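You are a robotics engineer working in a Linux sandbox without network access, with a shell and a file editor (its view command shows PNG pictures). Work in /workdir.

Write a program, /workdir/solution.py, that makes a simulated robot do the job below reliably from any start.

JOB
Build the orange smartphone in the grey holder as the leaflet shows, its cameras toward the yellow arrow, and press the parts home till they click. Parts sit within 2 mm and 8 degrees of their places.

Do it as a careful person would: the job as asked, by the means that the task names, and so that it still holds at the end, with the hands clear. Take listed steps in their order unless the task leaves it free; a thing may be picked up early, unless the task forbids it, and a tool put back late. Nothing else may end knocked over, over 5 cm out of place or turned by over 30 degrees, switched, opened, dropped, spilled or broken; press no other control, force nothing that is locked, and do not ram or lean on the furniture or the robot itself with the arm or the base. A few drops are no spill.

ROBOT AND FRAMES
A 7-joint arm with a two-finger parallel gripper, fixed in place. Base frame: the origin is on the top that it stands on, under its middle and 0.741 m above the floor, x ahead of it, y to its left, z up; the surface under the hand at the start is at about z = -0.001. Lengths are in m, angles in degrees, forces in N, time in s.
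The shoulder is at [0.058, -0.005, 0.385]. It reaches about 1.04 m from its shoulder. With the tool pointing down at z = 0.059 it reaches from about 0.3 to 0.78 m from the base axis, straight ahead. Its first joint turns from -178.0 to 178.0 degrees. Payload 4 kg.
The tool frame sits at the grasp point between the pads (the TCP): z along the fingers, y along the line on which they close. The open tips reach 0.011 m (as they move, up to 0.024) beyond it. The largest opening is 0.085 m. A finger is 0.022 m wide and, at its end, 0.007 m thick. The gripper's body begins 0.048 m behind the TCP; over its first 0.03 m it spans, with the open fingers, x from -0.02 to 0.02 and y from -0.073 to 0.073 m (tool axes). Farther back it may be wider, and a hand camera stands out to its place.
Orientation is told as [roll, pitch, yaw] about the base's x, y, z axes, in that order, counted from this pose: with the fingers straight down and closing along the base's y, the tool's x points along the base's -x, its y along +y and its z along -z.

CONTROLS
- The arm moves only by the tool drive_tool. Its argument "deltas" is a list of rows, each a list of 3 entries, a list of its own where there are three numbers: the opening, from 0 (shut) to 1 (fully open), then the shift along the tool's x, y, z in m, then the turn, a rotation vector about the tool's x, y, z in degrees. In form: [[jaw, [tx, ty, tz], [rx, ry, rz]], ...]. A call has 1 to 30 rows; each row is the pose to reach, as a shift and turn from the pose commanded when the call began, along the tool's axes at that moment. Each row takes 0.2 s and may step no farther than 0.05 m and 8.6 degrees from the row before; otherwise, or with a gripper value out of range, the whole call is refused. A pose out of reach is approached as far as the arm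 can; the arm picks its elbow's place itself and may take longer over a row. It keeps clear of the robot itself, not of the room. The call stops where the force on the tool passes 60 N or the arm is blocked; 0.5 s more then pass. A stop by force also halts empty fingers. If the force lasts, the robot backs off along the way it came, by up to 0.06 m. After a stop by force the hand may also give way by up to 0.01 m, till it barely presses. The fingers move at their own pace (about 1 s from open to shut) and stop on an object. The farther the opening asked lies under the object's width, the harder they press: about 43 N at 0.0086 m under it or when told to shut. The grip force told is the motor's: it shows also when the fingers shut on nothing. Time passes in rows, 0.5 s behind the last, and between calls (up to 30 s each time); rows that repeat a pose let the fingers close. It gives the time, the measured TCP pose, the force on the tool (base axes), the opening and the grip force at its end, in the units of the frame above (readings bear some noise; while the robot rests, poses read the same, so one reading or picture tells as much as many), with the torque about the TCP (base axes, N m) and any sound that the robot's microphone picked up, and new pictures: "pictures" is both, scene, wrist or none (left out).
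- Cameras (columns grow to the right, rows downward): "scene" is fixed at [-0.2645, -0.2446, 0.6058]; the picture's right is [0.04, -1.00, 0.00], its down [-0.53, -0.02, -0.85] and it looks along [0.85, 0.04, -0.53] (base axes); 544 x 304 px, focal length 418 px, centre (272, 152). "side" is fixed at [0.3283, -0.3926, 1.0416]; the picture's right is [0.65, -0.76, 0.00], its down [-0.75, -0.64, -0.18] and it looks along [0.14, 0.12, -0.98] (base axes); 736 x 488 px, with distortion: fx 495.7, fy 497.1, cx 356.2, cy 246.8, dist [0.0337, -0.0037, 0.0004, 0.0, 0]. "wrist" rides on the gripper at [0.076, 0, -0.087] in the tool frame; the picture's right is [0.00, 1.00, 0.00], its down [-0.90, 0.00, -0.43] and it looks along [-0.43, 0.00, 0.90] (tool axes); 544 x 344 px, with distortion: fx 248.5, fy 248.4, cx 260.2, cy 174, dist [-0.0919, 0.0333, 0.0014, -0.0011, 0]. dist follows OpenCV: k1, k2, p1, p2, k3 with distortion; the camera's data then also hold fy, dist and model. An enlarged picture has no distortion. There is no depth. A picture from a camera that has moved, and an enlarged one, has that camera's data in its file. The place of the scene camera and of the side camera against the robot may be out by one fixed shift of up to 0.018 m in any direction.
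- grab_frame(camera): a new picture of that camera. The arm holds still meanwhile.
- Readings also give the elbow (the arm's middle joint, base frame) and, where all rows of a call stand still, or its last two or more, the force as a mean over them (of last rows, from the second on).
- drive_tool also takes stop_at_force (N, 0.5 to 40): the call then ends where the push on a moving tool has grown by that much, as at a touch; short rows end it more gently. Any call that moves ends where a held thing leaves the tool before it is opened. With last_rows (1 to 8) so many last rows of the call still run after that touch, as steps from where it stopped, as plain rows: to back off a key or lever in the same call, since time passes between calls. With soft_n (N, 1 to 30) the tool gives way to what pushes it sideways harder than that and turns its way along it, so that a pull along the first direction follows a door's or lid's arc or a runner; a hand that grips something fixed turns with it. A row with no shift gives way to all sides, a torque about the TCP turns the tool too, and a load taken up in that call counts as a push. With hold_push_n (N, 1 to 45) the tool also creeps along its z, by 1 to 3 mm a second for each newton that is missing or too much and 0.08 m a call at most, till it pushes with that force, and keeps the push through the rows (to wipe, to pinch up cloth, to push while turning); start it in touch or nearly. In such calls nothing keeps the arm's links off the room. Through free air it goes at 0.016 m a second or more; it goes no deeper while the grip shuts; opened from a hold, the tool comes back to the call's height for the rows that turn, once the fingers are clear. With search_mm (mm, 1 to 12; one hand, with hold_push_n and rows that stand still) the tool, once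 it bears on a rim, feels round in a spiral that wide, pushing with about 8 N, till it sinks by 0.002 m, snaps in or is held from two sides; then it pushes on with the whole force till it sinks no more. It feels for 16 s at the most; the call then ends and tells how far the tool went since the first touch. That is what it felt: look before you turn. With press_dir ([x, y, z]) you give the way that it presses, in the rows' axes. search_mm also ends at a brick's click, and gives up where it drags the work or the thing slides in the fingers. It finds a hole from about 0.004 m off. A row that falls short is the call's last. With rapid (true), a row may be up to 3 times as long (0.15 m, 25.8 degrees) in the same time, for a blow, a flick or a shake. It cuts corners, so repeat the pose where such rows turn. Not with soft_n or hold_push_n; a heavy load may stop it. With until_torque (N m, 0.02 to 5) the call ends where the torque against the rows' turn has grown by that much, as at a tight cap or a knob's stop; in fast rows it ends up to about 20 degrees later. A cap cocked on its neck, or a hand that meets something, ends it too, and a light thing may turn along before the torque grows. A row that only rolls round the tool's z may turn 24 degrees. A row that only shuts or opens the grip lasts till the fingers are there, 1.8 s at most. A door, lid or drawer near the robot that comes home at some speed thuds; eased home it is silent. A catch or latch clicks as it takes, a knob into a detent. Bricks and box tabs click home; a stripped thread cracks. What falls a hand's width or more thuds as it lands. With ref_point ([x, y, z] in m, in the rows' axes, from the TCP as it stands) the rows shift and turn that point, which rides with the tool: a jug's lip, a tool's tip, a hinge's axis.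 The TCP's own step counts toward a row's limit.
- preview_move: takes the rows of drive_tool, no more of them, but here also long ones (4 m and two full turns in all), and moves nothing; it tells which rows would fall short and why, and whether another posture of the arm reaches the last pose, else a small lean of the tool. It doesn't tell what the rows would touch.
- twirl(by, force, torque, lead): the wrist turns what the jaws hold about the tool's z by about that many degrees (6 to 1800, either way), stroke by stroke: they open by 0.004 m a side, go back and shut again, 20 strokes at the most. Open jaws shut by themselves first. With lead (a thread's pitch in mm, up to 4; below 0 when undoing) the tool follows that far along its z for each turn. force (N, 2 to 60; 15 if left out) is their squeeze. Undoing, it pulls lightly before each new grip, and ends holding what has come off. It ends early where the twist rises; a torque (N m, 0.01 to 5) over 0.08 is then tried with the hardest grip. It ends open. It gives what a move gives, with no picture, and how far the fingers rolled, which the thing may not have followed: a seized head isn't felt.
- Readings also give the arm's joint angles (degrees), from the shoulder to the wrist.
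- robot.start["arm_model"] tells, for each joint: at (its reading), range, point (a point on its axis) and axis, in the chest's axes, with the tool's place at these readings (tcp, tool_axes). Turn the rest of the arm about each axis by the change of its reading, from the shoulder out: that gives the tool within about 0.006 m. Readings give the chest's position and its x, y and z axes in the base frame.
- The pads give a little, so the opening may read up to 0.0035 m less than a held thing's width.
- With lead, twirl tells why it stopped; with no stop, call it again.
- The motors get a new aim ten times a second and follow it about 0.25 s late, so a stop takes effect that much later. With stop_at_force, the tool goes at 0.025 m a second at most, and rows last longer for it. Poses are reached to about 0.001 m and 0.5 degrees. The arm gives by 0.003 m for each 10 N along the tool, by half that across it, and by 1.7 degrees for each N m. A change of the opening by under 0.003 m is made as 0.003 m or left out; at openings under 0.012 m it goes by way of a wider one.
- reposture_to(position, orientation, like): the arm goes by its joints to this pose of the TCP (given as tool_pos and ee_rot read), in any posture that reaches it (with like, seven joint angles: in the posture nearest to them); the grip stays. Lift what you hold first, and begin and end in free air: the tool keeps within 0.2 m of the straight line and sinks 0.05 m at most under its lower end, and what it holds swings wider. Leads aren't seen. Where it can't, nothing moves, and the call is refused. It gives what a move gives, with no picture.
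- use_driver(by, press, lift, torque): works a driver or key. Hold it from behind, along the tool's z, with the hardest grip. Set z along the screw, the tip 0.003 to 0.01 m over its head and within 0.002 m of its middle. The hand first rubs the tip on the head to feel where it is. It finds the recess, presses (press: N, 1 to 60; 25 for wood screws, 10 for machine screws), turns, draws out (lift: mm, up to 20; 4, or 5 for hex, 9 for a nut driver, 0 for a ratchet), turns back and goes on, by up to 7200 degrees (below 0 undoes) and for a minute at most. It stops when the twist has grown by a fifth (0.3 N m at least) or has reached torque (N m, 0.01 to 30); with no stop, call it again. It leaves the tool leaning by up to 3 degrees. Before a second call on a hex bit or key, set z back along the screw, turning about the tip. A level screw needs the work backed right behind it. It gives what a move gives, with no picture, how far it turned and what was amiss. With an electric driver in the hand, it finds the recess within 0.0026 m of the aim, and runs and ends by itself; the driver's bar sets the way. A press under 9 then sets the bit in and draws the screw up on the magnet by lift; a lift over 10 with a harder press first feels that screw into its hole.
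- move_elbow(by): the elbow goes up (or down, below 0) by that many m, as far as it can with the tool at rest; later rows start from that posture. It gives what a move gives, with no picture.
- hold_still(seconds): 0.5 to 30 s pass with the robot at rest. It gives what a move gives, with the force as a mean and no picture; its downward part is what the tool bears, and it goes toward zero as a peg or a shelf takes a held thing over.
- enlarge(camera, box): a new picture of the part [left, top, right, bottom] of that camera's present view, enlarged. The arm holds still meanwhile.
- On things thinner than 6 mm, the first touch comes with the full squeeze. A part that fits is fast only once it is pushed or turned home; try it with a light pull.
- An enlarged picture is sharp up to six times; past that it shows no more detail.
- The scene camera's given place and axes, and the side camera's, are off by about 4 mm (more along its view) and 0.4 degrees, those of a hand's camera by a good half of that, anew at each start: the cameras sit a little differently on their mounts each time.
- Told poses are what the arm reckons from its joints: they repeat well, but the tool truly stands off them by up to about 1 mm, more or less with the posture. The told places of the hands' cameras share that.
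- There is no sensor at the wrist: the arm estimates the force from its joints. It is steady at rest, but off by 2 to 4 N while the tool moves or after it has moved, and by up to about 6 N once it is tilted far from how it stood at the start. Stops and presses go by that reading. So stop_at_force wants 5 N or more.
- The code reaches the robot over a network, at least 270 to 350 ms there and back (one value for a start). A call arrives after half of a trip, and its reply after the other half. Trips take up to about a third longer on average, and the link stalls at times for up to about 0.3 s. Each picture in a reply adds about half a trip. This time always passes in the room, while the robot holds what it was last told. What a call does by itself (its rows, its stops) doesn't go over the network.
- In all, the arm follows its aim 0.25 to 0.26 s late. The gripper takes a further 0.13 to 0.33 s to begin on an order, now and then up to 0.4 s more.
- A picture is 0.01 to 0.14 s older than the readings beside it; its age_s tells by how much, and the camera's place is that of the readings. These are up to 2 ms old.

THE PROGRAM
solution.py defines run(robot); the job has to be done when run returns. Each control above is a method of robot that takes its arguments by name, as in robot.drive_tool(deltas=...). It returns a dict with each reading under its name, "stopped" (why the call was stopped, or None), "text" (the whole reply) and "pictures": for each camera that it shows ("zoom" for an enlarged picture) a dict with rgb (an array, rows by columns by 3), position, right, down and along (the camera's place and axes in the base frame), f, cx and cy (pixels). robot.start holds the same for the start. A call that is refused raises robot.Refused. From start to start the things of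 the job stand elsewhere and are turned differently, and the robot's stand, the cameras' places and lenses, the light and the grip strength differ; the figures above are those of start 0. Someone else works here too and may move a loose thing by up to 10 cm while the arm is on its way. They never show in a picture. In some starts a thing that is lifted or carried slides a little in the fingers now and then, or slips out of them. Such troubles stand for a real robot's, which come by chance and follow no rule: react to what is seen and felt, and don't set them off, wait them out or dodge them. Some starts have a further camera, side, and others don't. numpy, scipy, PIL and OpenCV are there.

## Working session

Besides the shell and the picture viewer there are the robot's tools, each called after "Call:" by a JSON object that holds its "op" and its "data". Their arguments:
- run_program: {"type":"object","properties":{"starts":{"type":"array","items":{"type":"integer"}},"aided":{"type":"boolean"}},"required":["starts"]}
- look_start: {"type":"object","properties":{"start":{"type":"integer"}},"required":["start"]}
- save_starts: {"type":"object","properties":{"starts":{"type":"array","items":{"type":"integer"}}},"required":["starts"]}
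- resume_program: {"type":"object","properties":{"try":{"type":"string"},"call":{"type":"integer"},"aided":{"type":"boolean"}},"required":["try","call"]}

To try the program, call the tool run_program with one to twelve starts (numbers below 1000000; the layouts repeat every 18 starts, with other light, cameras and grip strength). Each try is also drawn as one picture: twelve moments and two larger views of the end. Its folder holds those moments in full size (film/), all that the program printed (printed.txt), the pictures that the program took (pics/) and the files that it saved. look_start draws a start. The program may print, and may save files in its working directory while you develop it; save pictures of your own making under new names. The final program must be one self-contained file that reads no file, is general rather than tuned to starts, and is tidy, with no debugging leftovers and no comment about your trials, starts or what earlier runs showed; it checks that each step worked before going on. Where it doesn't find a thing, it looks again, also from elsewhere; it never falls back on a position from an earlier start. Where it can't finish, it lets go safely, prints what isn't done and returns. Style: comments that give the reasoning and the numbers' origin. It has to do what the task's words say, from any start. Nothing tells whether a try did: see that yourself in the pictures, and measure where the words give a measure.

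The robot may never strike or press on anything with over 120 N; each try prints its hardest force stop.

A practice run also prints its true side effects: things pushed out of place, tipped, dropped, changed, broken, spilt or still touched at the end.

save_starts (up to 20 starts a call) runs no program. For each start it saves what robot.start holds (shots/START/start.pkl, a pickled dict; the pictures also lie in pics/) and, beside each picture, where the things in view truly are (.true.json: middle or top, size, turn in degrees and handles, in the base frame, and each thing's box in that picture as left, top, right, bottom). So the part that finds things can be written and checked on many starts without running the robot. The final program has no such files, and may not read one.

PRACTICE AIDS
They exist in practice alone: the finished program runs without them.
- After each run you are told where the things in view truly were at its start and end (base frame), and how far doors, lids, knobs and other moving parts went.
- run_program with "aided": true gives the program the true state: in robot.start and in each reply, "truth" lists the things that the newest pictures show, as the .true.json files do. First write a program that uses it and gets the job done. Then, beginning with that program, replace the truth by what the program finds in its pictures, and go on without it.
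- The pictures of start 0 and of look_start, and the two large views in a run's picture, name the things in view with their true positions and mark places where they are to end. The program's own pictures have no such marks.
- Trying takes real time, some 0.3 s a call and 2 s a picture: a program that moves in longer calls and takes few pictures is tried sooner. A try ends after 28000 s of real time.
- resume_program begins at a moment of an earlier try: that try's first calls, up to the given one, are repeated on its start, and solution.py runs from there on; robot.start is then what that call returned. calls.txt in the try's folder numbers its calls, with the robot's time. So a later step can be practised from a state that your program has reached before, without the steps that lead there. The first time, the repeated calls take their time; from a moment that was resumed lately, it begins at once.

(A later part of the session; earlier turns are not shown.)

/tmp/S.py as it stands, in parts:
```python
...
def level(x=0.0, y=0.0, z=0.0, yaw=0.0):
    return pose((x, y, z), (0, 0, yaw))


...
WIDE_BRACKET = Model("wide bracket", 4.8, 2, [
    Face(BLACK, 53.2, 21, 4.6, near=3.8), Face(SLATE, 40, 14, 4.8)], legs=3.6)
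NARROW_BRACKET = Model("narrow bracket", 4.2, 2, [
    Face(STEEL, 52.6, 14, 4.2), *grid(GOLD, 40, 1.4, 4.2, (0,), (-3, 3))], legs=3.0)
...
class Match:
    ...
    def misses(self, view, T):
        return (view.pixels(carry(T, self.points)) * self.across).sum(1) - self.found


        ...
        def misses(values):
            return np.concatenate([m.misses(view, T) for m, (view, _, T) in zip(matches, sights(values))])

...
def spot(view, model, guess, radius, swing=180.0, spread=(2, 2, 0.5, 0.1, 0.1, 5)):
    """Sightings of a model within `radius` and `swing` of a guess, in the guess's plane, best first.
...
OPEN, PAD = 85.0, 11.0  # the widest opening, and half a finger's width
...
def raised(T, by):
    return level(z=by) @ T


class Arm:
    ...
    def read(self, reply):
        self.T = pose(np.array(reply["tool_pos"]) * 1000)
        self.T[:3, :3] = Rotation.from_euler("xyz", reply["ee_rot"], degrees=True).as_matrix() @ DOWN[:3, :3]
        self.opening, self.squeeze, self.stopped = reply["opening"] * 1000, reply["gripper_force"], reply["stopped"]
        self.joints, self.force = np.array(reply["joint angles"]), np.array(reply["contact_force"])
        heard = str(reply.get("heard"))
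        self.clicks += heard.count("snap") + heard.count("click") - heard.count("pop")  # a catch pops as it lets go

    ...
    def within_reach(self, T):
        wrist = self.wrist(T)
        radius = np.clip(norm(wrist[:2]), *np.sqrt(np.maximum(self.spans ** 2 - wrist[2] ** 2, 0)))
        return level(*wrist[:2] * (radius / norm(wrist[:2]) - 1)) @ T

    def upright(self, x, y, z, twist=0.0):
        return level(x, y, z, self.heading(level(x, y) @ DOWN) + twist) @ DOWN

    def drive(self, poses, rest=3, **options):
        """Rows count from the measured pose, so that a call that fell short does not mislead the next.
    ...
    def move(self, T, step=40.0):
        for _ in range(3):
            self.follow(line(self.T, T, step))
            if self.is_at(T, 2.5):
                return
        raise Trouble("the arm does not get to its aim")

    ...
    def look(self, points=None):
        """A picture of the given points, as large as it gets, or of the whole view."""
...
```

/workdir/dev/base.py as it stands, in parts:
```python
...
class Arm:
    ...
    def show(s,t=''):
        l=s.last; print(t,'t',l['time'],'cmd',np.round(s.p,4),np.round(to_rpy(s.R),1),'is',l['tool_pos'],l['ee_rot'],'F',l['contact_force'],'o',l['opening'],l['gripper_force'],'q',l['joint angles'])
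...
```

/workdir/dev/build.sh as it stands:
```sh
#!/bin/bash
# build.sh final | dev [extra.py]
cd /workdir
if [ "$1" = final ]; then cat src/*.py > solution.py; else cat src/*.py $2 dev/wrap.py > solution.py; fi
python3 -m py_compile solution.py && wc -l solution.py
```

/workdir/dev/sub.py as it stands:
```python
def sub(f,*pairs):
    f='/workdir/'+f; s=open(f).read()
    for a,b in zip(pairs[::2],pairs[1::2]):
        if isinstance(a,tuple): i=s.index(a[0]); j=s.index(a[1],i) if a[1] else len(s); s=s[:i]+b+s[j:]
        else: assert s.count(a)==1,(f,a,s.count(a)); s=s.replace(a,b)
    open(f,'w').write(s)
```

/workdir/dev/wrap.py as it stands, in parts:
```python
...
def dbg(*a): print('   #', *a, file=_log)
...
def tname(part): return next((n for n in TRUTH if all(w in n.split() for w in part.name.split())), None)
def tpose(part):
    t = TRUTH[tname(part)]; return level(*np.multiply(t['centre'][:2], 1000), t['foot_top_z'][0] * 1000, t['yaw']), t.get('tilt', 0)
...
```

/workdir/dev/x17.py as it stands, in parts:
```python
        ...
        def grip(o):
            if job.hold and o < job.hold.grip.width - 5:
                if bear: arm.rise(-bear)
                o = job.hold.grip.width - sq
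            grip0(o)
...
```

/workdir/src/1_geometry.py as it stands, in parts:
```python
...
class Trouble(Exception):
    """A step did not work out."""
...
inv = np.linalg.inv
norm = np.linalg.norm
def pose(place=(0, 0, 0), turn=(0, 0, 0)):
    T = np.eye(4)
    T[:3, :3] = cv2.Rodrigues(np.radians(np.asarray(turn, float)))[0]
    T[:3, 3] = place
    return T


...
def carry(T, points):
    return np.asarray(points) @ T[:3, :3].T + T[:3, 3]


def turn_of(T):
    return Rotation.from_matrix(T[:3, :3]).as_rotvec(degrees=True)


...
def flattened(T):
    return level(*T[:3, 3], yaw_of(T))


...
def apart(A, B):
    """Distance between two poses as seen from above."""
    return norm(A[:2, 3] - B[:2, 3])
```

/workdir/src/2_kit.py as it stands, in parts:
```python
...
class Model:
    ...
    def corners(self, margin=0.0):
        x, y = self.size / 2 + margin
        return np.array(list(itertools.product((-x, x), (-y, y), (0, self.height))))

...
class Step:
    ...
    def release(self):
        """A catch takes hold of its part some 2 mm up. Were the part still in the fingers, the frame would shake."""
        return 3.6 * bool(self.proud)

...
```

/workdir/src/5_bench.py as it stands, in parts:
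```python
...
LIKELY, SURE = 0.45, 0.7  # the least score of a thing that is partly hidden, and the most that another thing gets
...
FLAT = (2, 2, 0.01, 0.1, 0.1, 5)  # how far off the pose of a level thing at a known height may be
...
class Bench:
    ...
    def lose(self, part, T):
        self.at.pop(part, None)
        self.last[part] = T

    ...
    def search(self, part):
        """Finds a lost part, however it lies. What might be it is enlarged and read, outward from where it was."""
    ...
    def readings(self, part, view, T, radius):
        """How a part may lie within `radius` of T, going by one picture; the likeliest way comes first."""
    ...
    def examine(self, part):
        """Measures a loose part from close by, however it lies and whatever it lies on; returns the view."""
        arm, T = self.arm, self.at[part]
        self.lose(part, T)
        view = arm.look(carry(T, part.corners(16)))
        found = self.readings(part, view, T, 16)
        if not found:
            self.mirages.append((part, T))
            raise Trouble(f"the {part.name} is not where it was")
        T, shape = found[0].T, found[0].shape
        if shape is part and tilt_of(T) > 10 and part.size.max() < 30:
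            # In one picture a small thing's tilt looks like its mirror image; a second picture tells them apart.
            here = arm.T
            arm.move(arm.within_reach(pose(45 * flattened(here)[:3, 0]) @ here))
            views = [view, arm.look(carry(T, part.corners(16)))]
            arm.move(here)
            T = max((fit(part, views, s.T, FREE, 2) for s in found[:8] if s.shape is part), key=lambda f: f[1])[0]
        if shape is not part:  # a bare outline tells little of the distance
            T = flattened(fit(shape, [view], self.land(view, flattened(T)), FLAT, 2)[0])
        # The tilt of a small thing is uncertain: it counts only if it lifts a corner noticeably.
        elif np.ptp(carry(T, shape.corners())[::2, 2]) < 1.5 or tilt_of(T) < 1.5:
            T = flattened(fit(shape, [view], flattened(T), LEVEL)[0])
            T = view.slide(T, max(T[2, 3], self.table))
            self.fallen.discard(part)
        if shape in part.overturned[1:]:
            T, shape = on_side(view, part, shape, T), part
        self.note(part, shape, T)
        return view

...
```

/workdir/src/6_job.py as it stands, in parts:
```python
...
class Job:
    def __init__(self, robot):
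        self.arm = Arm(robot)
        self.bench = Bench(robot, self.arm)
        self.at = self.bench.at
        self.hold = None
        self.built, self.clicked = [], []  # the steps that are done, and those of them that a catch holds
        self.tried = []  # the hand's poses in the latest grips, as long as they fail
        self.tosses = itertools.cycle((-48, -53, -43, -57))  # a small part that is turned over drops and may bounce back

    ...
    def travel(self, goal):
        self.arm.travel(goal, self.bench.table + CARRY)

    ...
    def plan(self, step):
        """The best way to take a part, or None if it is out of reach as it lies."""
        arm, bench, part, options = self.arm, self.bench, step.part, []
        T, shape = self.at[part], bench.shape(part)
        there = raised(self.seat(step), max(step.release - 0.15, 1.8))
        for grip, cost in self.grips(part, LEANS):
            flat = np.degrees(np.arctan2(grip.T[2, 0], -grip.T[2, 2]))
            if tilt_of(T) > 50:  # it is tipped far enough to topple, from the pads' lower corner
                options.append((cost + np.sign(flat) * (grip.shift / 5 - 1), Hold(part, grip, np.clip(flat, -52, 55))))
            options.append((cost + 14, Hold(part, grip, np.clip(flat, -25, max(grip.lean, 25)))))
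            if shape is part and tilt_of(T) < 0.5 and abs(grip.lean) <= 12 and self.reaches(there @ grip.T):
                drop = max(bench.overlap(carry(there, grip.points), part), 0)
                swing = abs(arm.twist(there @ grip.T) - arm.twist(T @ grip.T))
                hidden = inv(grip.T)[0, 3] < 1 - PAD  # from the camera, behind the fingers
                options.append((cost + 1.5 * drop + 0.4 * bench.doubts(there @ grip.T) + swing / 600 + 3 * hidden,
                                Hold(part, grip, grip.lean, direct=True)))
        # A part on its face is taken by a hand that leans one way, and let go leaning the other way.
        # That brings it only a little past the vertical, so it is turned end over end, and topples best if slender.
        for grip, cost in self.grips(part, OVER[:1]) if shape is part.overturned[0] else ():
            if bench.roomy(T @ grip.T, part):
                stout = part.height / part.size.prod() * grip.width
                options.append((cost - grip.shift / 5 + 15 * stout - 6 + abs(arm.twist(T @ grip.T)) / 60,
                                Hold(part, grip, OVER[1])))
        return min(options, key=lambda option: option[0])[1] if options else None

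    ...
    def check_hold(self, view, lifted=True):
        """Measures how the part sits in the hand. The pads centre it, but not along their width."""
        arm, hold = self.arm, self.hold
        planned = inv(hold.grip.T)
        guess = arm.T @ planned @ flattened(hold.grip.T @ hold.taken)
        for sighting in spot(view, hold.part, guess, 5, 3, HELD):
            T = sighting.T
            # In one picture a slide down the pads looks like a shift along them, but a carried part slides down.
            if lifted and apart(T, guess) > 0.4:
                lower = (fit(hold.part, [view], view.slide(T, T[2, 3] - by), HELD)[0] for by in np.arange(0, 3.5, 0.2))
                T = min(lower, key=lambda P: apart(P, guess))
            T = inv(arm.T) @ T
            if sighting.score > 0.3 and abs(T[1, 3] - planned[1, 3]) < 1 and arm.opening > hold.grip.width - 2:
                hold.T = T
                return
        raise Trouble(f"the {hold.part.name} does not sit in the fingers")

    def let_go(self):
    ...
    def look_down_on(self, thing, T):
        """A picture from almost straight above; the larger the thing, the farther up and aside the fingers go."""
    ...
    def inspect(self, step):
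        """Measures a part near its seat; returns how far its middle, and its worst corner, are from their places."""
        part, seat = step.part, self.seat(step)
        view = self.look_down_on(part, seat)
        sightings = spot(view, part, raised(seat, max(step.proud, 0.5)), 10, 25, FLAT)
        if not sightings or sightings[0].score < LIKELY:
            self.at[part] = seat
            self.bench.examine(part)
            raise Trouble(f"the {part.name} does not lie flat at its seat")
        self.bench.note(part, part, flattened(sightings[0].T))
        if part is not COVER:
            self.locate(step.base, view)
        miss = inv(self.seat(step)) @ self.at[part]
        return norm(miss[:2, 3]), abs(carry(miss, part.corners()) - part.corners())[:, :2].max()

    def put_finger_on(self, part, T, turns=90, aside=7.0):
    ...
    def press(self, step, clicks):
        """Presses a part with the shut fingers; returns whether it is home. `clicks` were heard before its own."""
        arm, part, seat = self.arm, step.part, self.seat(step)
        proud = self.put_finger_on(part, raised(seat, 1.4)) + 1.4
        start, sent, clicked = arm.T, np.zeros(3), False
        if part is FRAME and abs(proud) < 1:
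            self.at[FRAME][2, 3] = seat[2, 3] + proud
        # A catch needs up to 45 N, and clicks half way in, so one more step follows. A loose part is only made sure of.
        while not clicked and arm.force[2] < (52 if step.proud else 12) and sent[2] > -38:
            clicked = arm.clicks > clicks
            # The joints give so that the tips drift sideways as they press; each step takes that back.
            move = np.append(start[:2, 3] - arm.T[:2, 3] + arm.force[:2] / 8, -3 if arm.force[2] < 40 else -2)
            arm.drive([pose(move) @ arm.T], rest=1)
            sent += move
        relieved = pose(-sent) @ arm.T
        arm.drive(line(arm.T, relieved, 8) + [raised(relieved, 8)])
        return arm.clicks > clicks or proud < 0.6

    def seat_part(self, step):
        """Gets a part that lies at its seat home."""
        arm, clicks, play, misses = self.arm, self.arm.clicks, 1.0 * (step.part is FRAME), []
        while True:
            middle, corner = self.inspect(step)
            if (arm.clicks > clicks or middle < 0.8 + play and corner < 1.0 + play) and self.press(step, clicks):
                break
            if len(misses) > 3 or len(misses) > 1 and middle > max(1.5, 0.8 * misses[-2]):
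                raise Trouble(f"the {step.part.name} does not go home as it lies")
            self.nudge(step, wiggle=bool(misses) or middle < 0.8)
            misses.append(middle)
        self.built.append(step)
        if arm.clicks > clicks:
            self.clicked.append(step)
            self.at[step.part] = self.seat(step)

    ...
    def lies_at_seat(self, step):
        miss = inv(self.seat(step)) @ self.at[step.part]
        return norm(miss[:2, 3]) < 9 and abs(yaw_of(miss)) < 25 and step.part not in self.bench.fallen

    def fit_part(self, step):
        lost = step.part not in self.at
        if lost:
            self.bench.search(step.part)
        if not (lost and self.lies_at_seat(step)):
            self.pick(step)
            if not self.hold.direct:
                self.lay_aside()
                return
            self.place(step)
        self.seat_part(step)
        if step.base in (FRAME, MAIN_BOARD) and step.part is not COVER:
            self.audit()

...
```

View /tmp/m.png

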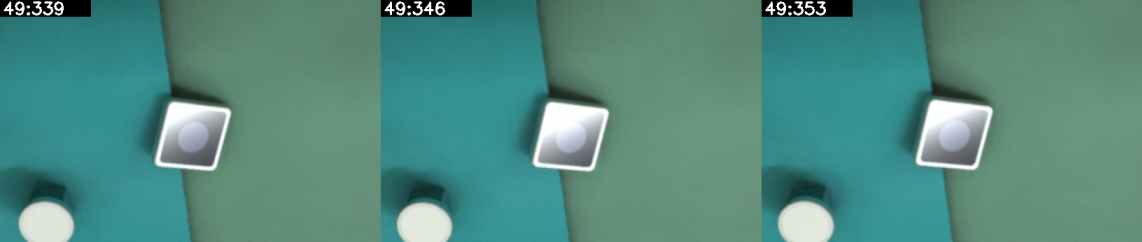

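```bash
cd /workdir && python3 - <<'E'
exec(open('dev/sub.py').read())
sub('src/2_kit.py','its part some 2 mm up.','its part up to 3.6 mm up.','return 3.6 * bool(self.proud)','return 4.4 * bool(self.proud)',
'''"""A catch takes hold of its part up to 3.6 mm up. Were the part still in the fingers, the frame would shake."""''',
'''"""A catch takes hold of its part from 3.6 mm down. Were the part still in the fingers, the frame would shake."""''')
sub('src/5_bench.py',
'''        arm, T = self.arm, self.at[part]
        self.lose(part, T)
        view = arm.look(carry(T, part.corners(16)))
        found = self.readings(part, view, T, 16)
        if not found:
''','''        arm, T = self.arm, self.at[part]

        def look_from_above(by):
            here = arm.T
            arm.move(arm.within_reach(pose(by * flattened(here)[:3, 0]) @ here))
            second = arm.look(carry(T, part.corners(16)))
            arm.move(here)
            return second

        self.lose(part, T)
        view = arm.look(carry(T, part.corners(16)))
        found = self.readings(part, view, T, 16)
        if not found:  # a lamp may be mirrored in it
            view = look_from_above(65)
            found = self.readings(part, view, T, 16)
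        if not found:
''',
'''            here = arm.T
            arm.move(arm.within_reach(pose(45 * flattened(here)[:3, 0]) @ here))
            views = [view, arm.look(carry(T, part.corners(16)))]
            arm.move(here)
''','''            views = [view, look_from_above(45)]
''')
sub('src/6_job.py',
'''        self.tosses =''','''        self.dazzled = []  # the hand's poses in which the camera did not make out what it held
        self.tosses =''',
'''                hidden = inv(grip.T)[0, 3] < 1 - PAD  # from the camera, behind the fingers
''','''                hidden = inv(grip.T)[0, 3] < 1 - PAD  # from the camera, behind the fingers
                hidden += sum(apart(there, P) < 50 and norm(turn_of(inv(P) @ there @ grip.T)) < 20 for P in self.dazzled) / 3
''',
'''                return
        raise Trouble(f"the {hold.part.name} does not sit''','''                return
        self.dazzled.append(arm.T)
        raise Trouble(f"the {hold.part.name} does not sit''',
'''        view = self.look_down_on(part, seat)
        sightings = spot(view, part, raised(seat, max(step.proud, 0.5)), 10, 25, FLAT)
        if not sightings or sightings[0].score < LIKELY:
            self.at[part] = seat
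            self.bench.examine(part)
            raise''','''        self.at[part] = seat
        for again in (False, True):
            view = self.bench.examine(part) if again else self.look_down_on(part, seat)
            sightings = spot(view, part, raised(seat, max(step.proud, 0.5)), 10, 25, FLAT)
            if sightings and sightings[0].score > (SURE if again else LIKELY):
                break
        else:
            self.bench.fallen.add(part)
            raise''',
'''            arm.drive([pose(move) @ arm.T], rest=1)
''','''            with contextlib.suppress(Trouble):  # a stop at the robot's force limit does no harm here
                arm.drive([pose(move) @ arm.T], rest=1)
''',
'''0.8 * misses[-2]):
''','''0.8 * misses[-2]):
                self.bench.fallen.add(step.part)
''',
'''        lost = step.part not in self.at
        if lost:
            self.bench.search(step.part)
        if not (lost and self.lies_at_seat(step)):
''','''        if step.part not in self.at:
            self.bench.search(step.part)
        if not self.lies_at_seat(step):
''',
'''        while not clicked and arm.force[2] < (52 if step.proud else 12) and sent[2] > -38:
''','''        while not clicked and arm.force[2] < (52 if step.proud else 12) and sent[2] > -38:
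''')
E
sed -n '/def press/,/def seat_part/p' src/6_job.py | head -24; cat src/1_geometry.py | sed -n 14,67p
```

```text
    def press(self, step, clicks):
        """Presses a part with the shut fingers; returns whether it is home. `clicks` were heard before its own."""
        arm, part, seat = self.arm, step.part, self.seat(step)
        proud = self.put_finger_on(part, raised(seat, 1.4)) + 1.4
        start, sent, clicked = arm.T, np.zeros(3), False
        if part is FRAME and abs(proud) < 1:
            self.at[FRAME][2, 3] = seat[2, 3] + proud
        # A catch needs up to 45 N, and clicks half way in, so one more step follows. A loose part is only made sure of.
        while not clicked and arm.force[2] < (52 if step.proud else 12) and sent[2] > -38:
            clicked = arm.clicks > clicks
            # The joints give so that the tips drift sideways as they press; each step takes that back.
            move = np.append(start[:2, 3] - arm.T[:2, 3] + arm.force[:2] / 8, -3 if arm.force[2] < 40 else -2)
            with contextlib.suppress(Trouble):  # a stop at the robot's force limit does no harm here
                arm.drive([pose(move) @ arm.T], rest=1)
            sent += move
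        relieved = pose(-sent) @ arm.T
        arm.drive(line(arm.T, relieved, 8) + [raised(relieved, 8)])
        return arm.clicks > clicks or proud < 0.6

    def seat_part(self, step):
from scipy.spatial.transform import Rotation


class Trouble(Exception):
    """A step did not work out."""


# ------------------------------------------------------------------ geometry

DOWN = np.diag([-1.0, 1.0, -1.0, 1.0])  # the tool's axes at roll = pitch = yaw = 0
inv = np.linalg.inv
norm = np.linalg.norm


def pose(place=(0, 0, 0), turn=(0, 0, 0)):
    T = np.eye(4)
    T[:3, :3] = cv2.Rodrigues(np.radians(np.asarray(turn, float)))[0]
    T[:3, 3] = place
    return T


def level(x=0.0, y=0.0, z=0.0, yaw=0.0):
    return pose((x, y, z), (0, 0, yaw))


def carry(T, points):
    return np.asarray(points) @ T[:3, :3].T + T[:3, 3]


def turn_of(T):
    return Rotation.from_matrix(T[:3, :3]).as_rotvec(degrees=True)


def yaw_of(T):
    return np.degrees(np.arctan2(-T[0, 1], T[1, 1]))


def tilt_of(T):
    return np.degrees(np.arccos(min(1.0, abs(T[2, 2]))))


def flattened(T):
    return level(*T[:3, 3], yaw_of(T))


def wrap(angle, period=360.0):
    return (angle + period / 2) % period - period / 2


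def apart(A, B):
    """Distance between two poses as seen from above."""
    return norm(A[:2, 3] - B[:2, 3])
```

```bash
cd /workdir && python3 - <<'E'
exec(open('dev/sub.py').read())
sub('src/6_job.py',
'''        while not clicked and arm.force[2] < (52 if step.proud else 12) and sent[2] > -38:
            clicked = arm.clicks > clicks
            # The joints give so that the tips drift sideways as they press; each step takes that back.
            move = np.append(start[:2, 3] - arm.T[:2, 3] + arm.force[:2] / 8, -3 if arm.force[2] < 40 else -2)
            with contextlib.suppress(Trouble):  # a stop at the robot's force limit does no harm here
                arm.drive([pose(move) @ arm.T], rest=1)
            sent += move
''','''        with contextlib.suppress(Trouble):  # the robot's force limit may end the press early
            while not clicked and arm.force[2] < (52 if step.proud else 12) and sent[2] > -38:
                clicked = arm.clicks > clicks
                # The joints give so that the tips drift sideways as they press; each step takes that back.
                move = np.append(start[:2, 3] - arm.T[:2, 3] + arm.force[:2] / 8, -3 if arm.force[2] < 40 else -2)
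                arm.drive([pose(move) @ arm.T], rest=1)
                sent += move
''')
E
cat >> dev/x17.py <<'E'

def x_code(job, name):
    arm, bench = job.arm, job.bench
    exec(open('/workdir/dev/' + name).read(), dict(globals(), job=job, arm=arm, bench=bench))
E
cat > dev/pair1.txt <<'E'
W, N = WIDE_BRACKET, NARROW_BRACKET
for p in (W, N): dbg('TEST', p in job.at and show(job.at[p]), {k: v for k, v in TRUTH[tname(p)].items() if k != 'box'})
T = tpose(N)[0]; arm.jaw = OPEN
for tw in (-135, -45, 45, 135):
    job.travel(arm.within_reach(arm.upright(*T[:2, 3], bench.table + 55, tw) @ level(25)))
    arm.look(carry(T, N.corners(22))); dbg('TEST', _N[0])
E
echo '{"tries":16,"real":2700,"calls":1600,"groups":{"46":["code","pair1.txt"]}}' > dev/cfg.json; dev/build.sh dev dev/x17.py; rm -rf runs/064*/v runs/063_start{39,47,48,50}/v
```

```text
2024 solution.py
```

Call:
{"op": "run_program", "data": {"starts": [46,65,66,67,68,69,70,71,72,73,74,76], "aided": true}}

```text
start 46: the program ran to its end; ended at 276 s after 155 calls; force stops 0; side effects: none; picture: runs/065_start46/film.png
truly, at the start (base frame, m): small phone frame middle [0.422, 0.079, 0.006], turned -144.0 degrees; phone earpiece middle [0.552, -0.049, 0.005], turned -144.0 degrees; headphone jack middle [0.625, 0.004, 0.006], turned -144.0 degrees; sim reader middle [0.514, 0.078, 0.005], turned -144.0 degrees; memory card reader middle [0.551, 0.105, 0.005], turned -144.0 degrees; vibration motor middle [0.482, 0.123, 0.005], turned -144.0 degrees; phone loudspeaker middle [0.256, -0.144, 0.006], turned -138.0 degrees; rear camera middle [0.515, -0.076, 0.006], turned -144.0 degrees; front camera middle [0.59, -0.022, 0.006], turned -144.0 degrees; small main board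 middle [0.494, -0.017, 0.005], turned -144.0 degrees; large shield middle [0.551, 0.025, 0.005], turned -144.0 degrees; small shield middle [0.591, 0.054, 0.005], turned -144.0 degrees; charging port board middle [0.483, 0.186, 0.006], turned -144.0 degrees; small phone battery middle [0.201, -0.093, 0.006], turned -138.0 degrees; wide board bracket middle [0.334, -0.276, 0.004], turned -129.0 degrees; narrow antenna bracket middle [0.34, -0.27, 0.003], turned -138.0 degrees
truly, at the end (base frame, m): small phone frame middle [0.422, 0.079, 0.006], turned -144.0 degrees; phone earpiece middle [0.552, -0.049, 0.005], turned -144.0 degrees; headphone jack middle [0.625, 0.004, 0.006], turned -144.0 degrees; sim reader middle [0.514, 0.078, 0.005], turned -144.0 degrees; memory card reader middle [0.551, 0.105, 0.005], turned -144.0 degrees; vibration motor middle [0.482, 0.123, 0.005], turned -144.0 degrees; phone loudspeaker middle [0.256, -0.144, 0.006], turned -138.0 degrees; rear camera middle [0.515, -0.076, 0.006], turned -144.0 degrees; small main board middle [0.494, -0.017, 0.005], turned -144.0 degrees; large shield middle [0.551, 0.025, 0.005], turned -144.0 degrees; small shield middle [0.591, 0.054, 0.005], turned -144.0 degrees; charging port board middle [0.483, 0.186, 0.006], turned -144.0 degrees; small phone battery middle [0.201, -0.093, 0.006], turned -138.0 degrees; wide board bracket middle [0.334, -0.276, 0.004], turned -129.0 degrees; narrow antenna bracket middle [0.34, -0.27, 0.003], turned -138.0 degrees; orange phone cover middle [0.164, -0.327, -0.003], turned -57.0 degrees
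calls 155 real 359 cpu 47

start 65: the program ran to its end; ended at 1732 s after 872 calls; force stops 0; side effects: none; picture: runs/065_start65/film.png
truly, at the start (base frame, m): small phone frame middle [0.187, -0.353, 0.004], turned -69.0 degrees; phone earpiece middle [0.345, -0.261, 0.003], turned -69.0 degrees; headphone jack middle [0.313, -0.177, 0.004], turned -69.0 degrees; sim reader middle [0.212, -0.264, 0.003], turned -69.0 degrees; memory card reader middle [0.196, -0.221, 0.003], turned -69.0 degrees; vibration motor middle [0.161, -0.283, 0.003], turned -69.0 degrees; phone loudspeaker middle [0.217, -0.581, 0.004], turned -89.0 degrees; rear camera middle [0.361, -0.304, 0.004], turned -69.0 degrees; front camera middle [0.328, -0.218, 0.004], turned -69.0 degrees; small main board middle [0.299, -0.308, 0.003], turned -69.0 degrees; large shield middle [0.274, -0.243, 0.003], turned -69.0 degrees; small shield middle [0.256, -0.196, 0.003], turned -69.0 degrees; charging port board middle [0.101, -0.266, 0.004], turned -69.0 degrees; small phone battery middle [0.142, -0.59, 0.004], turned -89.0 degrees; wide board bracket middle [0.34, -0.354, -0.005], turned 31.0 degrees; narrow antenna bracket middle [0.367, -0.599, 0.001], turned -89.0 degrees
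truly, at the end (base frame, m): small phone frame middle [0.299, -0.474, 0.017], turned -90.0 degrees; phone earpiece middle [0.351, -0.471, 0.019], turned -90.0 degrees; headphone jack middle [0.348, -0.496, 0.019], turned -90.0 degrees; sim reader middle [0.305, -0.494, 0.019], turned -90.0 degrees; memory card reader middle [0.283, -0.494, 0.019], turned -90.0 degrees; vibration motor middle [0.267, -0.495, 0.019], turned -90.0 degrees; phone loudspeaker middle [0.249, -0.489, 0.019], turned -90.0 degrees; rear camera middle [0.35, -0.455, 0.02], turned -90.0 degrees; front camera middle [0.352, -0.485, 0.019], turned -90.0 degrees; small main board middle [0.33, -0.474, 0.018], turned -91.0 degrees; large shield middle [0.33, -0.463, 0.021], turned -89.0 degrees; small shield middle [0.33, -0.485, 0.021], turned -89.0 degrees; charging port board middle [0.249, -0.463, 0.019], turned -91.0 degrees; small phone battery middle [0.288, -0.467, 0.019], turned -90.0 degrees; wide board bracket middle [0.33, -0.474, 0.021], turned 91.0 degrees; narrow antenna bracket middle [0.249, -0.474, 0.021], turned -90.0 degrees
calls 872 real 1686 cpu 185

start 66: the program ran to its end; ended at 1840 s after 912 calls; force stops 0; side effects: none; picture: runs/065_start66/film.png
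truly, at the start (base frame, m): small phone frame middle [0.293, 0.1, 0.009], turned -136.0 degrees; phone earpiece middle [0.44, -0.008, 0.009], turned -136.0 degrees; headphone jack middle [0.505, 0.055, 0.009], turned -136.0 degrees; sim reader middle [0.384, 0.112, 0.009], turned -136.0 degrees; memory card reader middle [0.417, 0.145, 0.009], turned -136.0 degrees; vibration motor middle [0.346, 0.152, 0.009], turned -136.0 degrees; phone loudspeaker middle [0.213, -0.181, 0.009], turned -136.0 degrees; rear camera middle [0.408, -0.04, 0.009], turned -136.0 degrees; front camera middle [0.473, 0.024, 0.009], turned -136.0 degrees; small main board middle [0.378, 0.016, 0.008], turned -136.0 degrees; large shield middle [0.428, 0.065, 0.008], turned -136.0 degrees; small shield middle [0.464, 0.1, 0.008], turned -136.0 degrees; charging port board middle [0.338, 0.214, 0.009], turned -136.0 degrees; small phone battery middle [0.156, -0.132, 0.009], turned -136.0 degrees; wide board bracket middle [0.156, -0.385, 0.004], turned 175.0 degrees; narrow antenna bracket middle [0.302, -0.303, 0.006], turned -136.0 degrees
truly, at the end (base frame, m): small phone frame middle [0.331, -0.124, 0.022], turned -137.0 degrees; phone earpiece middle [0.368, -0.162, 0.024], turned -137.0 degrees; headphone jack middle [0.349, -0.176, 0.024], turned -136.0 degrees; sim reader middle [0.32, -0.143, 0.024], turned -137.0 degrees; memory card reader middle [0.305, -0.127, 0.024], turned -138.0 degrees; vibration motor middle [0.293, -0.115, 0.024], turned -136.0 degrees; phone loudspeaker middle [0.285, -0.098, 0.024], turned -137.0 degrees; rear camera middle [0.379, -0.149, 0.025], turned -137.0 degrees; small main board middle [0.352, -0.147, 0.024], turned -137.0 degrees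; large shield middle [0.36, -0.14, 0.026], turned -136.0 degrees; small shield middle [0.344, -0.155, 0.026], turned -136.0 degrees; charging port board middle [0.304, -0.081, 0.025], turned -137.0 degrees; small phone battery middle [0.329, -0.112, 0.025], turned -137.0 degrees; wide board bracket middle [0.352, -0.147, 0.026], turned 43.0 degrees; narrow antenna bracket middle [0.297, -0.088, 0.026], turned -137.0 degrees; orange phone cover middle [0.331, -0.124, 0.026], turned -137.0 degrees
calls 912 real 1735 cpu 141

start 67: the program ran to its end; ended at 1438 s after 767 calls; force stops 0; side effects: none; picture: runs/065_start67/film.png
truly, at the start (base frame, m): small phone frame middle [0.378, 0.108, 0.009], turned -112.0 degrees; phone earpiece middle [0.556, 0.069, 0.009], turned -112.0 degrees; headphone jack middle [0.59, 0.152, 0.009], turned -112.0 degrees; sim reader middle [0.457, 0.156, 0.009], turned -112.0 degrees; memory card reader middle [0.474, 0.199, 0.009], turned -112.0 degrees; vibration motor middle [0.406, 0.177, 0.009], turned -112.0 degrees; phone loudspeaker middle [0.289, -0.111, 0.009], turned -125.0 degrees; rear camera middle [0.539, 0.026, 0.01], turned -112.0 degrees; front camera middle [0.573, 0.111, 0.009], turned -112.0 degrees; small main board middle [0.49, 0.065, 0.008], turned -112.0 degrees; large shield middle [0.516, 0.13, 0.008], turned -112.0 degrees; small shield middle [0.535, 0.176, 0.008], turned -112.0 degrees; charging port board middle [0.373, 0.23, 0.009], turned -112.0 degrees; small phone battery middle [0.224, -0.074, 0.009], turned -125.0 degrees; wide board bracket middle [0.301, -0.327, -0.002], turned 101.0 degrees; narrow antenna bracket middle [0.4, -0.214, 0.006], turned -125.0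 degrees
truly, at the end (base frame, m): small phone frame middle [0.374, -0.039, 0.022], turned -126.0 degrees; phone earpiece middle [0.418, -0.069, 0.024], turned -126.0 degrees; headphone jack middle [0.401, -0.086, 0.025], turned -125.0 degrees; sim reader middle [0.366, -0.059, 0.024], turned -126.0 degrees; memory card reader middle [0.348, -0.047, 0.024], turned -126.0 degrees; phone loudspeaker middle [0.324, -0.022, 0.025], turned -126.0 degrees; rear camera middle [0.425, -0.054, 0.025], turned -122.0 degrees; small main board middle [0.399, -0.057, 0.024], turned -125.0 degrees; large shield middle [0.405, -0.049, 0.026], turned -124.0 degrees; small shield middle [0.393, -0.066, 0.026], turned -127.0 degrees; charging port board middle [0.339, -0.001, 0.025], turned -125.0 degrees; small phone battery middle [0.369, -0.028, 0.025], turned -126.0 degrees; wide board bracket middle [0.399, -0.057, 0.026], turned 54.0 degrees; narrow antenna bracket middle [0.333, -0.01, 0.026], turned -125.0 degrees; orange phone cover middle [0.374, -0.039, 0.026], turned -126.0 degrees; camera glass middle [0.425, -0.054, 0.031], turned -126.0 degrees
calls 767 real 1422 cpu 94

start 68: the program ran to its end; ended at 1753 s after 889 calls; force stops 0; side effects: none; picture: runs/065_start68/film.png
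truly, at the start (base frame, m): small phone frame middle [0.363, 0.162, 0.007], turned -136.0 degrees; phone earpiece middle [0.509, 0.053, 0.007], turned -136.0 degrees; headphone jack middle [0.574, 0.116, 0.007], turned -136.0 degrees; sim reader middle [0.454, 0.174, 0.007], turned -136.0 degrees; memory card reader middle [0.487, 0.206, 0.007], turned -136.0 degrees; vibration motor middle [0.416, 0.213, 0.007], turned -136.0 degrees; phone loudspeaker middle [0.252, -0.123, 0.007], turned -136.0 degrees; rear camera middle [0.476, 0.021, 0.008], turned -136.0 degrees; front camera middle [0.543, 0.085, 0.007], turned -136.0 degrees; small main board middle [0.448, 0.077, 0.007], turned -136.0 degrees; large shield middle [0.498, 0.125, 0.007], turned -136.0 degrees; small shield middle [0.534, 0.16, 0.007], turned -136.0 degrees; charging port board middle [0.409, 0.276, 0.007], turned -136.0 degrees; small phone battery middle [0.195, -0.074, 0.008], turned -136.0 degrees; wide board bracket middle [0.162, 0.08, -0.003], turned -120.0 degrees; narrow antenna bracket middle [0.34, -0.247, 0.004], turned -136.0 degrees
truly, at the end (base frame, m): small phone frame middle [0.36, -0.035, 0.02], turned -133.0 degrees; phone earpiece middle [0.4, -0.071, 0.022], turned -133.0 degrees; headphone jack middle [0.381, -0.086, 0.023], turned -133.0 degrees; sim reader middle [0.35, -0.055, 0.022], turned -134.0 degrees; memory card reader middle [0.334, -0.039, 0.022], turned -133.0 degrees; rear camera middle [0.409, -0.057, 0.023], turned -133.0 degrees; small main board middle [0.383, -0.057, 0.022], turned -133.0 degrees; large shield middle [0.39, -0.049, 0.024], turned -132.0 degrees; small shield middle [0.375, -0.065, 0.024], turned -133.0 degrees; charging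 port board middle [0.331, 0.007, 0.023], turned -134.0 degrees; wide board bracket middle [0.383, -0.057, 0.024], turned -134.0 degrees; narrow antenna bracket middle [0.324, -0.001, 0.024], turned -133.0 degrees; orange phone cover middle [0.36, -0.035, 0.025], turned -134.0 degrees; camera glass middle [0.409, -0.057, 0.029], turned -133.0 degrees; fingerprint sensor middle [0.379, -0.053, 0.029], turned -134.0 degrees; teal parts mat middle [0.253, -0.157, 0.0], turned -136.0 degrees
calls 889 real 1652 cpu 123

start 69: the program ran to its end; ended at 1699 s after 859 calls; force stops 0; side effects: none; picture: runs/065_start69/film.png
truly, at the start (base frame, m): small phone frame middle [0.348, 0.265, 0.009], turned -116.0 degrees; phone earpiece middle [0.523, 0.213, 0.008], turned -116.0 degrees; headphone jack middle [0.563, 0.294, 0.009], turned -116.0 degrees; sim reader middle [0.43, 0.307, 0.008], turned -116.0 degrees; memory card reader middle [0.45, 0.349, 0.008], turned -116.0 degrees; vibration motor middle [0.381, 0.332, 0.008], turned -116.0 degrees; phone loudspeaker middle [0.271, -0.003, 0.009], turned -121.0 degrees; rear camera middle [0.503, 0.172, 0.009], turned -116.0 degrees; front camera middle [0.543, 0.254, 0.009], turned -116.0 degrees; small main board middle [0.457, 0.214, 0.008], turned -116.0 degrees; large shield middle [0.488, 0.277, 0.008], turned -116.0 degrees; small shield middle [0.51, 0.322, 0.008], turned -116.0 degrees; charging port board middle [0.353, 0.388, 0.009], turned -116.0 degrees; small phone battery middle [0.204, 0.03, 0.009], turned -121.0 degrees; wide board bracket middle [0.28, -0.215, 0.002], turned 92.0 degrees; narrow antenna bracket middle [0.388, -0.1, 0.006], turned -121.0 degrees
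truly, at the end (base frame, m): small phone frame middle [0.384, 0.074, 0.022], turned -121.0 degrees; phone earpiece middle [0.431, 0.049, 0.024], turned -121.0 degrees; headphone jack middle [0.416, 0.029, 0.024], turned -121.0 degrees; sim reader middle [0.378, 0.053, 0.024], turned -121.0 degrees; memory card reader middle [0.36, 0.064, 0.024], turned -121.0 degrees; vibration motor middle [0.346, 0.072, 0.024], turned -120.0 degrees; phone loudspeaker middle [0.334, 0.087, 0.024], turned -121.0 degrees; rear camera middle [0.437, 0.063, 0.025], turned -121.0 degrees; front camera middle [0.423, 0.036, 0.024], turned -121.0 degrees; small main board middle [0.411, 0.058, 0.024], turned -122.0 degrees; large shield middle [0.417, 0.067, 0.026], turned -121.0 degrees; small shield middle [0.405, 0.048, 0.026], turned -121.0 degrees; charging port board middle [0.347, 0.109, 0.024], turned -121.0 degrees; small phone battery middle [0.379, 0.085, 0.025], turned -120.0 degrees; wide board bracket middle [0.411, 0.058, 0.026], turned 59.0 degrees; narrow antenna bracket middle [0.342, 0.1, 0.026], turned -121.0 degrees
calls 859 real 1622 cpu 122

start 70: the program ran to its end; ended at 1907 s after 954 calls; force stops 0; side effects: none; picture: runs/065_start70/film.png
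truly, at the start (base frame, m): small phone frame middle [0.444, 0.192, 0.006], turned 10.0 degrees; phone earpiece middle [0.384, 0.365, 0.006], turned 10.0 degrees; headphone jack middle [0.296, 0.349, 0.006], turned 10.0 degrees; sim reader middle [0.362, 0.234, 0.005], turned 10.0 degrees; memory card reader middle [0.317, 0.226, 0.005], turned 10.0 degrees; vibration motor middle [0.371, 0.18, 0.006], turned 10.0 degrees; phone loudspeaker middle [0.696, 0.191, 0.006], turned -1.0 degrees; rear camera middle [0.43, 0.372, 0.006], turned 10.0 degrees; small main board middle [0.422, 0.31, 0.005], turned 10.0 degrees; large shield middle [0.353, 0.298, 0.005], turned 10.0 degrees; small shield middle [0.304, 0.29, 0.005], turned 10.0 degrees; charging port board middle [0.342, 0.124, 0.006], turned 10.0 degrees; small phone battery middle [0.702, 0.116, 0.006], turned -1.0 degrees; wide board bracket middle [0.918, 0.349, -0.005], turned 29.0 degrees; narrow antenna bracket middle [0.721, 0.341, 0.003], turned -1.0 degrees; orange phone cover middle [0.877, 0.239, -0.003], turned 23.0 degrees
truly, at the end (base frame, m): small phone frame middle [0.59, 0.264, 0.019], turned -2.0 degrees; phone earpiece middle [0.59, 0.318, 0.021], turned -2.0 degrees; headphone jack middle [0.614, 0.313, 0.021], turned -2.0 degrees; sim reader middle [0.611, 0.269, 0.021], turned -2.0 degrees; memory card reader middle [0.61, 0.247, 0.021], turned -2.0 degrees; phone loudspeaker middle [0.603, 0.214, 0.021], turned -2.0 degrees; rear camera middle [0.574, 0.316, 0.022], turned -2.0 degrees; small main board middle [0.591, 0.296, 0.021], turned -3.0 degrees; large shield middle [0.581, 0.296, 0.023], turned -3.0 degrees; small shield middle [0.602, 0.295, 0.023], turned -2.0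 degrees; charging port board middle [0.577, 0.215, 0.021], turned -2.0 degrees; small phone battery middle [0.583, 0.254, 0.022], turned -2.0 degrees; wide board bracket middle [0.591, 0.296, 0.023], turned -2.0 degrees; narrow antenna bracket middle [0.588, 0.215, 0.023], turned -2.0 degrees; orange phone cover middle [0.59, 0.264, 0.023], turned -2.0 degrees; camera glass middle [0.574, 0.316, 0.028], turned -2.0 degrees
calls 954 real 1802 cpu 133

start 71: the program ran to its end; ended at 1663 s after 867 calls; force stops 0; side effects: none; picture: runs/065_start71/film.png
truly, at the start (base frame, m): small phone frame middle [0.439, -0.029, 0.012], turned -37.0 degrees; phone earpiece middle [0.523, 0.133, 0.012], turned -37.0 degrees; headphone jack middle [0.452, 0.187, 0.012], turned -37.0 degrees; sim reader middle [0.413, 0.06, 0.012], turned -37.0 degrees; memory card reader middle [0.376, 0.087, 0.012], turned -37.0 degrees; vibration motor middle [0.38, 0.016, 0.012], turned -37.0 degrees; phone loudspeaker middle [0.643, -0.193, 0.012], turned -31.0 degrees; rear camera middle [0.56, 0.105, 0.013], turned -37.0 degrees; front camera middle [0.487, 0.16, 0.012], turned -37.0 degrees; small main board middle [0.51, 0.068, 0.012], turned -37.0 degrees; large shield middle [0.454, 0.11, 0.012], turned -37.0 degrees; small shield middle [0.414, 0.14, 0.012], turned -37.0 degrees; charging port board middle [0.319, -0.001, 0.012], turned -37.0 degrees; small phone battery middle [0.61, -0.261, 0.013], turned -31.0 degrees; wide board bracket middle [0.756, -0.125, 0.006], turned -85.0 degrees; narrow antenna bracket middle [0.739, -0.076, 0.009], turned -31.0 degrees
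truly, at the end (base frame, m): small phone frame middle [0.591, -0.065, 0.025], turned -33.0 degrees; phone earpiece middle [0.618, -0.019, 0.027], turned -33.0 degrees; headphone jack middle [0.637, -0.035, 0.028], turned -33.0 degrees; sim reader middle [0.612, -0.071, 0.027], turned -33.0 degrees; memory card reader middle [0.599, -0.09, 0.027], turned -33.0 degrees; vibration motor middle [0.591, -0.103, 0.027], turned -33.0 degrees; phone loudspeaker middle [0.576, -0.115, 0.028], turned -34.0 degrees; rear camera middle [0.604, -0.012, 0.028], turned -33.0 degrees; front camera middle [0.63, -0.027, 0.028], turned -33.0 degrees; small main board middle [0.608, -0.038, 0.027], turned -33.0 degrees; large shield middle [0.6, -0.033, 0.029], turned -33.0 degrees; small shield middle [0.618, -0.044, 0.029], turned -33.0 degrees; charging port board middle [0.555, -0.101, 0.028], turned -34.0 degrees; small phone battery middle [0.58, -0.07, 0.028], turned -33.0 degrees; wide board bracket middle [0.608, -0.038, 0.03], turned -33.0 degrees; narrow antenna bracket middle [0.564, -0.106, 0.029], turned -34.0 degrees
calls 867 real 1606 cpu 121

start 72: the program ran to its end; ended at 1837 s after 911 calls; force stops 0; side effects: none; picture: runs/065_start72/film.png
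truly, at the start (base frame, m): small phone frame middle [0.485, 0.094, 0.003], turned 21.0 degrees; phone earpiece middle [0.392, 0.251, 0.003], turned 21.0 degrees; headphone jack middle [0.308, 0.219, 0.003], turned 21.0 degrees; sim reader middle [0.396, 0.119, 0.003], turned 21.0 degrees; memory card reader middle [0.353, 0.102, 0.003], turned 21.0 degrees; vibration motor middle [0.416, 0.068, 0.003], turned 21.0 degrees; phone loudspeaker middle [0.701, 0.11, 0.003], turned -10.0 degrees; rear camera middle [0.435, 0.268, 0.004], turned 21.0 degrees; front camera middle [0.349, 0.235, 0.003], turned 21.0 degrees; small main board middle [0.44, 0.206, 0.003], turned 21.0 degrees; large shield middle [0.374, 0.18, 0.003], turned 21.0 degrees; small shield middle [0.328, 0.162, 0.003], turned 21.0 degrees; charging port board middle [0.398, 0.007, 0.003], turned 21.0 degrees; small phone battery middle [0.695, 0.035, 0.004], turned -10.0 degrees; wide board bracket middle [0.787, 0.088, -0.005], turned 28.0 degrees; narrow antenna bracket middle [0.75, 0.253, 0.0], turned -10.0 degrees
truly, at the end (base frame, m): small phone frame middle [0.603, 0.225, 0.016], turned -5.0 degrees; phone earpiece middle [0.605, 0.278, 0.018], turned -4.0 degrees; headphone jack middle [0.63, 0.273, 0.019], turned -5.0 degrees; sim reader middle [0.625, 0.229, 0.018], turned -4.0 degrees; memory card reader middle [0.623, 0.207, 0.018], turned -5.0 degrees; vibration motor middle [0.622, 0.192, 0.018], turned -6.0 degrees; phone loudspeaker middle [0.614, 0.174, 0.019], turned -6.0 degrees; rear camera middle [0.59, 0.277, 0.019], turned -5.0 degrees; front camera middle [0.62, 0.277, 0.019], turned -4.0 degrees; small main board middle [0.606, 0.257, 0.018], turned -5.0 degrees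; large shield middle [0.595, 0.257, 0.02], turned -5.0 degrees; small shield middle [0.617, 0.256, 0.02], turned -5.0 degrees; charging port board middle [0.589, 0.176, 0.019], turned -4.0 degrees; small phone battery middle [0.596, 0.215, 0.019], turned -5.0 degrees; wide board bracket middle [0.606, 0.257, 0.02], turned -5.0 degrees; narrow antenna bracket middle [0.599, 0.176, 0.02], turned -4.0 degrees
calls 911 real 1696 cpu 103

start 73: the program ran to its end; ended at 2543 s after 1066 calls; force stops 0; side effects: none; picture: runs/065_start73/film.png
truly, at the start (base frame, m): small phone frame middle [0.408, -0.133, 0.013], turned -44.0 degrees; phone earpiece middle [0.511, 0.018, 0.012], turned -44.0 degrees; headphone jack middle [0.446, 0.08, 0.013], turned -44.0 degrees; sim reader middle [0.392, -0.042, 0.012], turned -44.0 degrees; memory card reader middle [0.359, -0.01, 0.012], turned -44.0 degrees; vibration motor middle [0.354, -0.082, 0.012], turned -44.0 degrees; phone loudspeaker middle [0.5, -0.406, 0.013], turned -60.0 degrees; rear camera middle [0.544, -0.014, 0.013], turned -44.0 degrees; front camera middle [0.478, 0.049, 0.013], turned -44.0 degrees; small main board middle [0.489, -0.045, 0.012], turned -44.0 degrees; large shield middle [0.439, 0.003, 0.012], turned -44.0 degrees; small shield middle [0.403, 0.038, 0.012], turned -44.0 degrees; charging port board middle [0.292, -0.092, 0.013], turned -44.0 degrees; small phone battery middle [0.439, -0.45, 0.013], turned -60.0 degrees; wide board bracket middle [0.411, -0.304, 0.002], turned 153.0 degrees; narrow antenna bracket middle [0.641, -0.35, 0.01], turned -60.0 degrees
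truly, at the end (base frame, m): small phone frame middle [0.525, -0.227, 0.026], turned -57.0 degrees; phone earpiece middle [0.568, -0.196, 0.028], turned -57.0 degrees; headphone jack middle [0.579, -0.218, 0.028], turned -56.0 degrees; sim reader middle [0.541, -0.241, 0.028], turned -56.0 degrees; memory card reader middle [0.523, -0.253, 0.028], turned -57.0 degrees; vibration motor middle [0.51, -0.262, 0.028], turned -57.0 degrees; phone loudspeaker middle [0.491, -0.267, 0.028], turned -57.0 degrees; rear camera middle [0.558, -0.184, 0.029], turned -56.0 degrees; front camera middle [0.576, -0.208, 0.028], turned -57.0 degrees; small main board middle [0.551, -0.209, 0.027], turned -57.0 degrees; large shield middle [0.546, -0.201, 0.03], turned -56.0 degrees; small shield middle [0.345, -0.352, 0.001], turned -60.0 degrees; charging port board middle [0.478, -0.246, 0.028], turned -56.0 degrees; small phone battery middle [0.439, -0.45, 0.013], turned -60.0 degrees; wide board bracket middle [0.339, -0.33, 0.002], turned 153.0 degrees; narrow antenna bracket middle [0.641, -0.35, 0.01], turned -60.0 degrees
calls 1067 real 2702 cpu 915

start 74: the program ran to its end; ended at 1521 s after 795 calls; force stops 0; side effects: none; picture: runs/065_start74/film.png
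truly, at the start (base frame, m): small phone frame middle [0.473, 0.1, 0.012], turned 3.0 degrees; phone earpiece middle [0.434, 0.278, 0.012], turned 3.0 degrees; headphone jack middle [0.344, 0.273, 0.012], turned 3.0 degrees; sim reader middle [0.397, 0.151, 0.012], turned 3.0 degrees; memory card reader middle [0.351, 0.148, 0.012], turned 3.0 degrees; vibration motor middle [0.399, 0.096, 0.012], turned 3.0 degrees; phone loudspeaker middle [0.706, 0.151, 0.012], turned -16.0 degrees; rear camera middle [0.48, 0.28, 0.013], turned 3.0 degrees; front camera middle [0.388, 0.275, 0.012], turned 3.0 degrees; small main board middle [0.465, 0.219, 0.012], turned 3.0 degrees; large shield middle [0.395, 0.216, 0.012], turned 3.0 degrees; small shield middle [0.345, 0.213, 0.012], turned 3.0 degrees; charging port board middle [0.364, 0.044, 0.012], turned 3.0 degrees; small phone battery middle [0.692, 0.077, 0.013], turned -16.0 degrees; wide board bracket middle [0.686, 0.257, 0.009], turned 145.0 degrees; narrow antenna bracket middle [0.768, 0.289, 0.009], turned -16.0 degrees
truly, at the end (base frame, m): small phone frame middle [0.606, 0.191, 0.025], turned -11.0 degrees; phone earpiece middle [0.614, 0.243, 0.027], turned -9.0 degrees; headphone jack middle [0.637, 0.235, 0.028], turned -11.0 degrees; sim reader middle [0.628, 0.192, 0.027], turned -11.0 degrees; memory card reader middle [0.624, 0.171, 0.027], turned -11.0 degrees; vibration motor middle [0.621, 0.155, 0.027], turned -10.0 degrees; phone loudspeaker middle [0.611, 0.139, 0.028], turned -11.0 degrees; rear camera middle [0.598, 0.244, 0.028], turned -11.0 degrees; front camera middle [0.628, 0.24, 0.028], turned -11.0 degrees; small main board middle [0.612, 0.222, 0.027], turned -11.0 degrees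; large shield middle [0.602, 0.224, 0.029], turned -11.0 degrees; small shield middle [0.623, 0.219, 0.029], turned -10.0 degrees; charging port board middle [0.587, 0.143, 0.028], turned -11.0 degrees; small phone battery middle [0.598, 0.182, 0.028], turned -11.0 degrees; wide board bracket middle [0.612, 0.222, 0.03], turned 169.0 degrees; narrow antenna bracket middle [0.597, 0.142, 0.029], turned -11.0 degrees
calls 795 real 1461 cpu 98

start 76: the program ran to its end; ended at 687 s after 340 calls; force stops 0; side effects: none; picture: runs/065_start76/film.png
truly, at the start (base frame, m): small phone frame middle [0.199, -0.34, 0.006], turned -63.0 degrees; phone earpiece middle [0.346, -0.231, 0.006], turned -63.0 degrees; headphone jack middle [0.305, -0.151, 0.006], turned -63.0 degrees; sim reader middle [0.215, -0.249, 0.006], turned -63.0 degrees; memory card reader middle [0.194, -0.208, 0.006], turned -63.0 degrees; vibration motor middle [0.166, -0.274, 0.006], turned -63.0 degrees; phone loudspeaker middle [0.303, -0.548, 0.006], turned -85.0 degrees; rear camera middle [0.367, -0.272, 0.007], turned -63.0 degrees; front camera middle [0.325, -0.19, 0.006], turned -63.0 degrees; small main board middle [0.305, -0.283, 0.006], turned -63.0 degrees; large shield middle [0.273, -0.221, 0.006], turned -63.0 degrees; small shield middle [0.251, -0.176, 0.006], turned -63.0 degrees; charging port board middle [0.104, -0.263, 0.006], turned -63.0 degrees; small phone battery middle [0.229, -0.561, 0.007], turned -85.0 degrees; wide board bracket middle [0.248, -0.462, 0.001], turned 64.0 degrees; narrow antenna bracket middle [0.454, -0.556, 0.003], turned -85.0 degrees
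truly, at the end (base frame, m): small phone frame middle [0.199, -0.34, 0.006], turned -63.0 degrees; phone earpiece middle [0.346, -0.231, 0.006], turned -63.0 degrees; headphone jack middle [0.305, -0.151, 0.006], turned -63.0 degrees; sim reader middle [0.215, -0.249, 0.006], turned -63.0 degrees; memory card reader middle [0.194, -0.208, 0.006], turned -63.0 degrees; vibration motor middle [0.166, -0.274, 0.006], turned -63.0 degrees; phone loudspeaker middle [0.303, -0.548, 0.006], turned -85.0 degrees; rear camera middle [0.367, -0.272, 0.007], turned -63.0 degrees; front camera middle [0.325, -0.19, 0.006], turned -63.0 degrees; small main board middle [0.305, -0.283, 0.006], turned -63.0 degrees; large shield middle [0.273, -0.221, 0.006], turned -63.0 degrees; small shield middle [0.251, -0.176, 0.006], turned -63.0 degrees; charging port board middle [0.104, -0.263, 0.006], turned -63.0 degrees; small phone battery middle [0.229, -0.561, 0.007], turned -85.0 degrees; wide board bracket middle [0.248, -0.462, 0.001], turned 64.0 degrees; narrow antenna bracket middle [0.454, -0.556, 0.003], turned -85.0 degrees
calls 340 real 792 cpu 228
```

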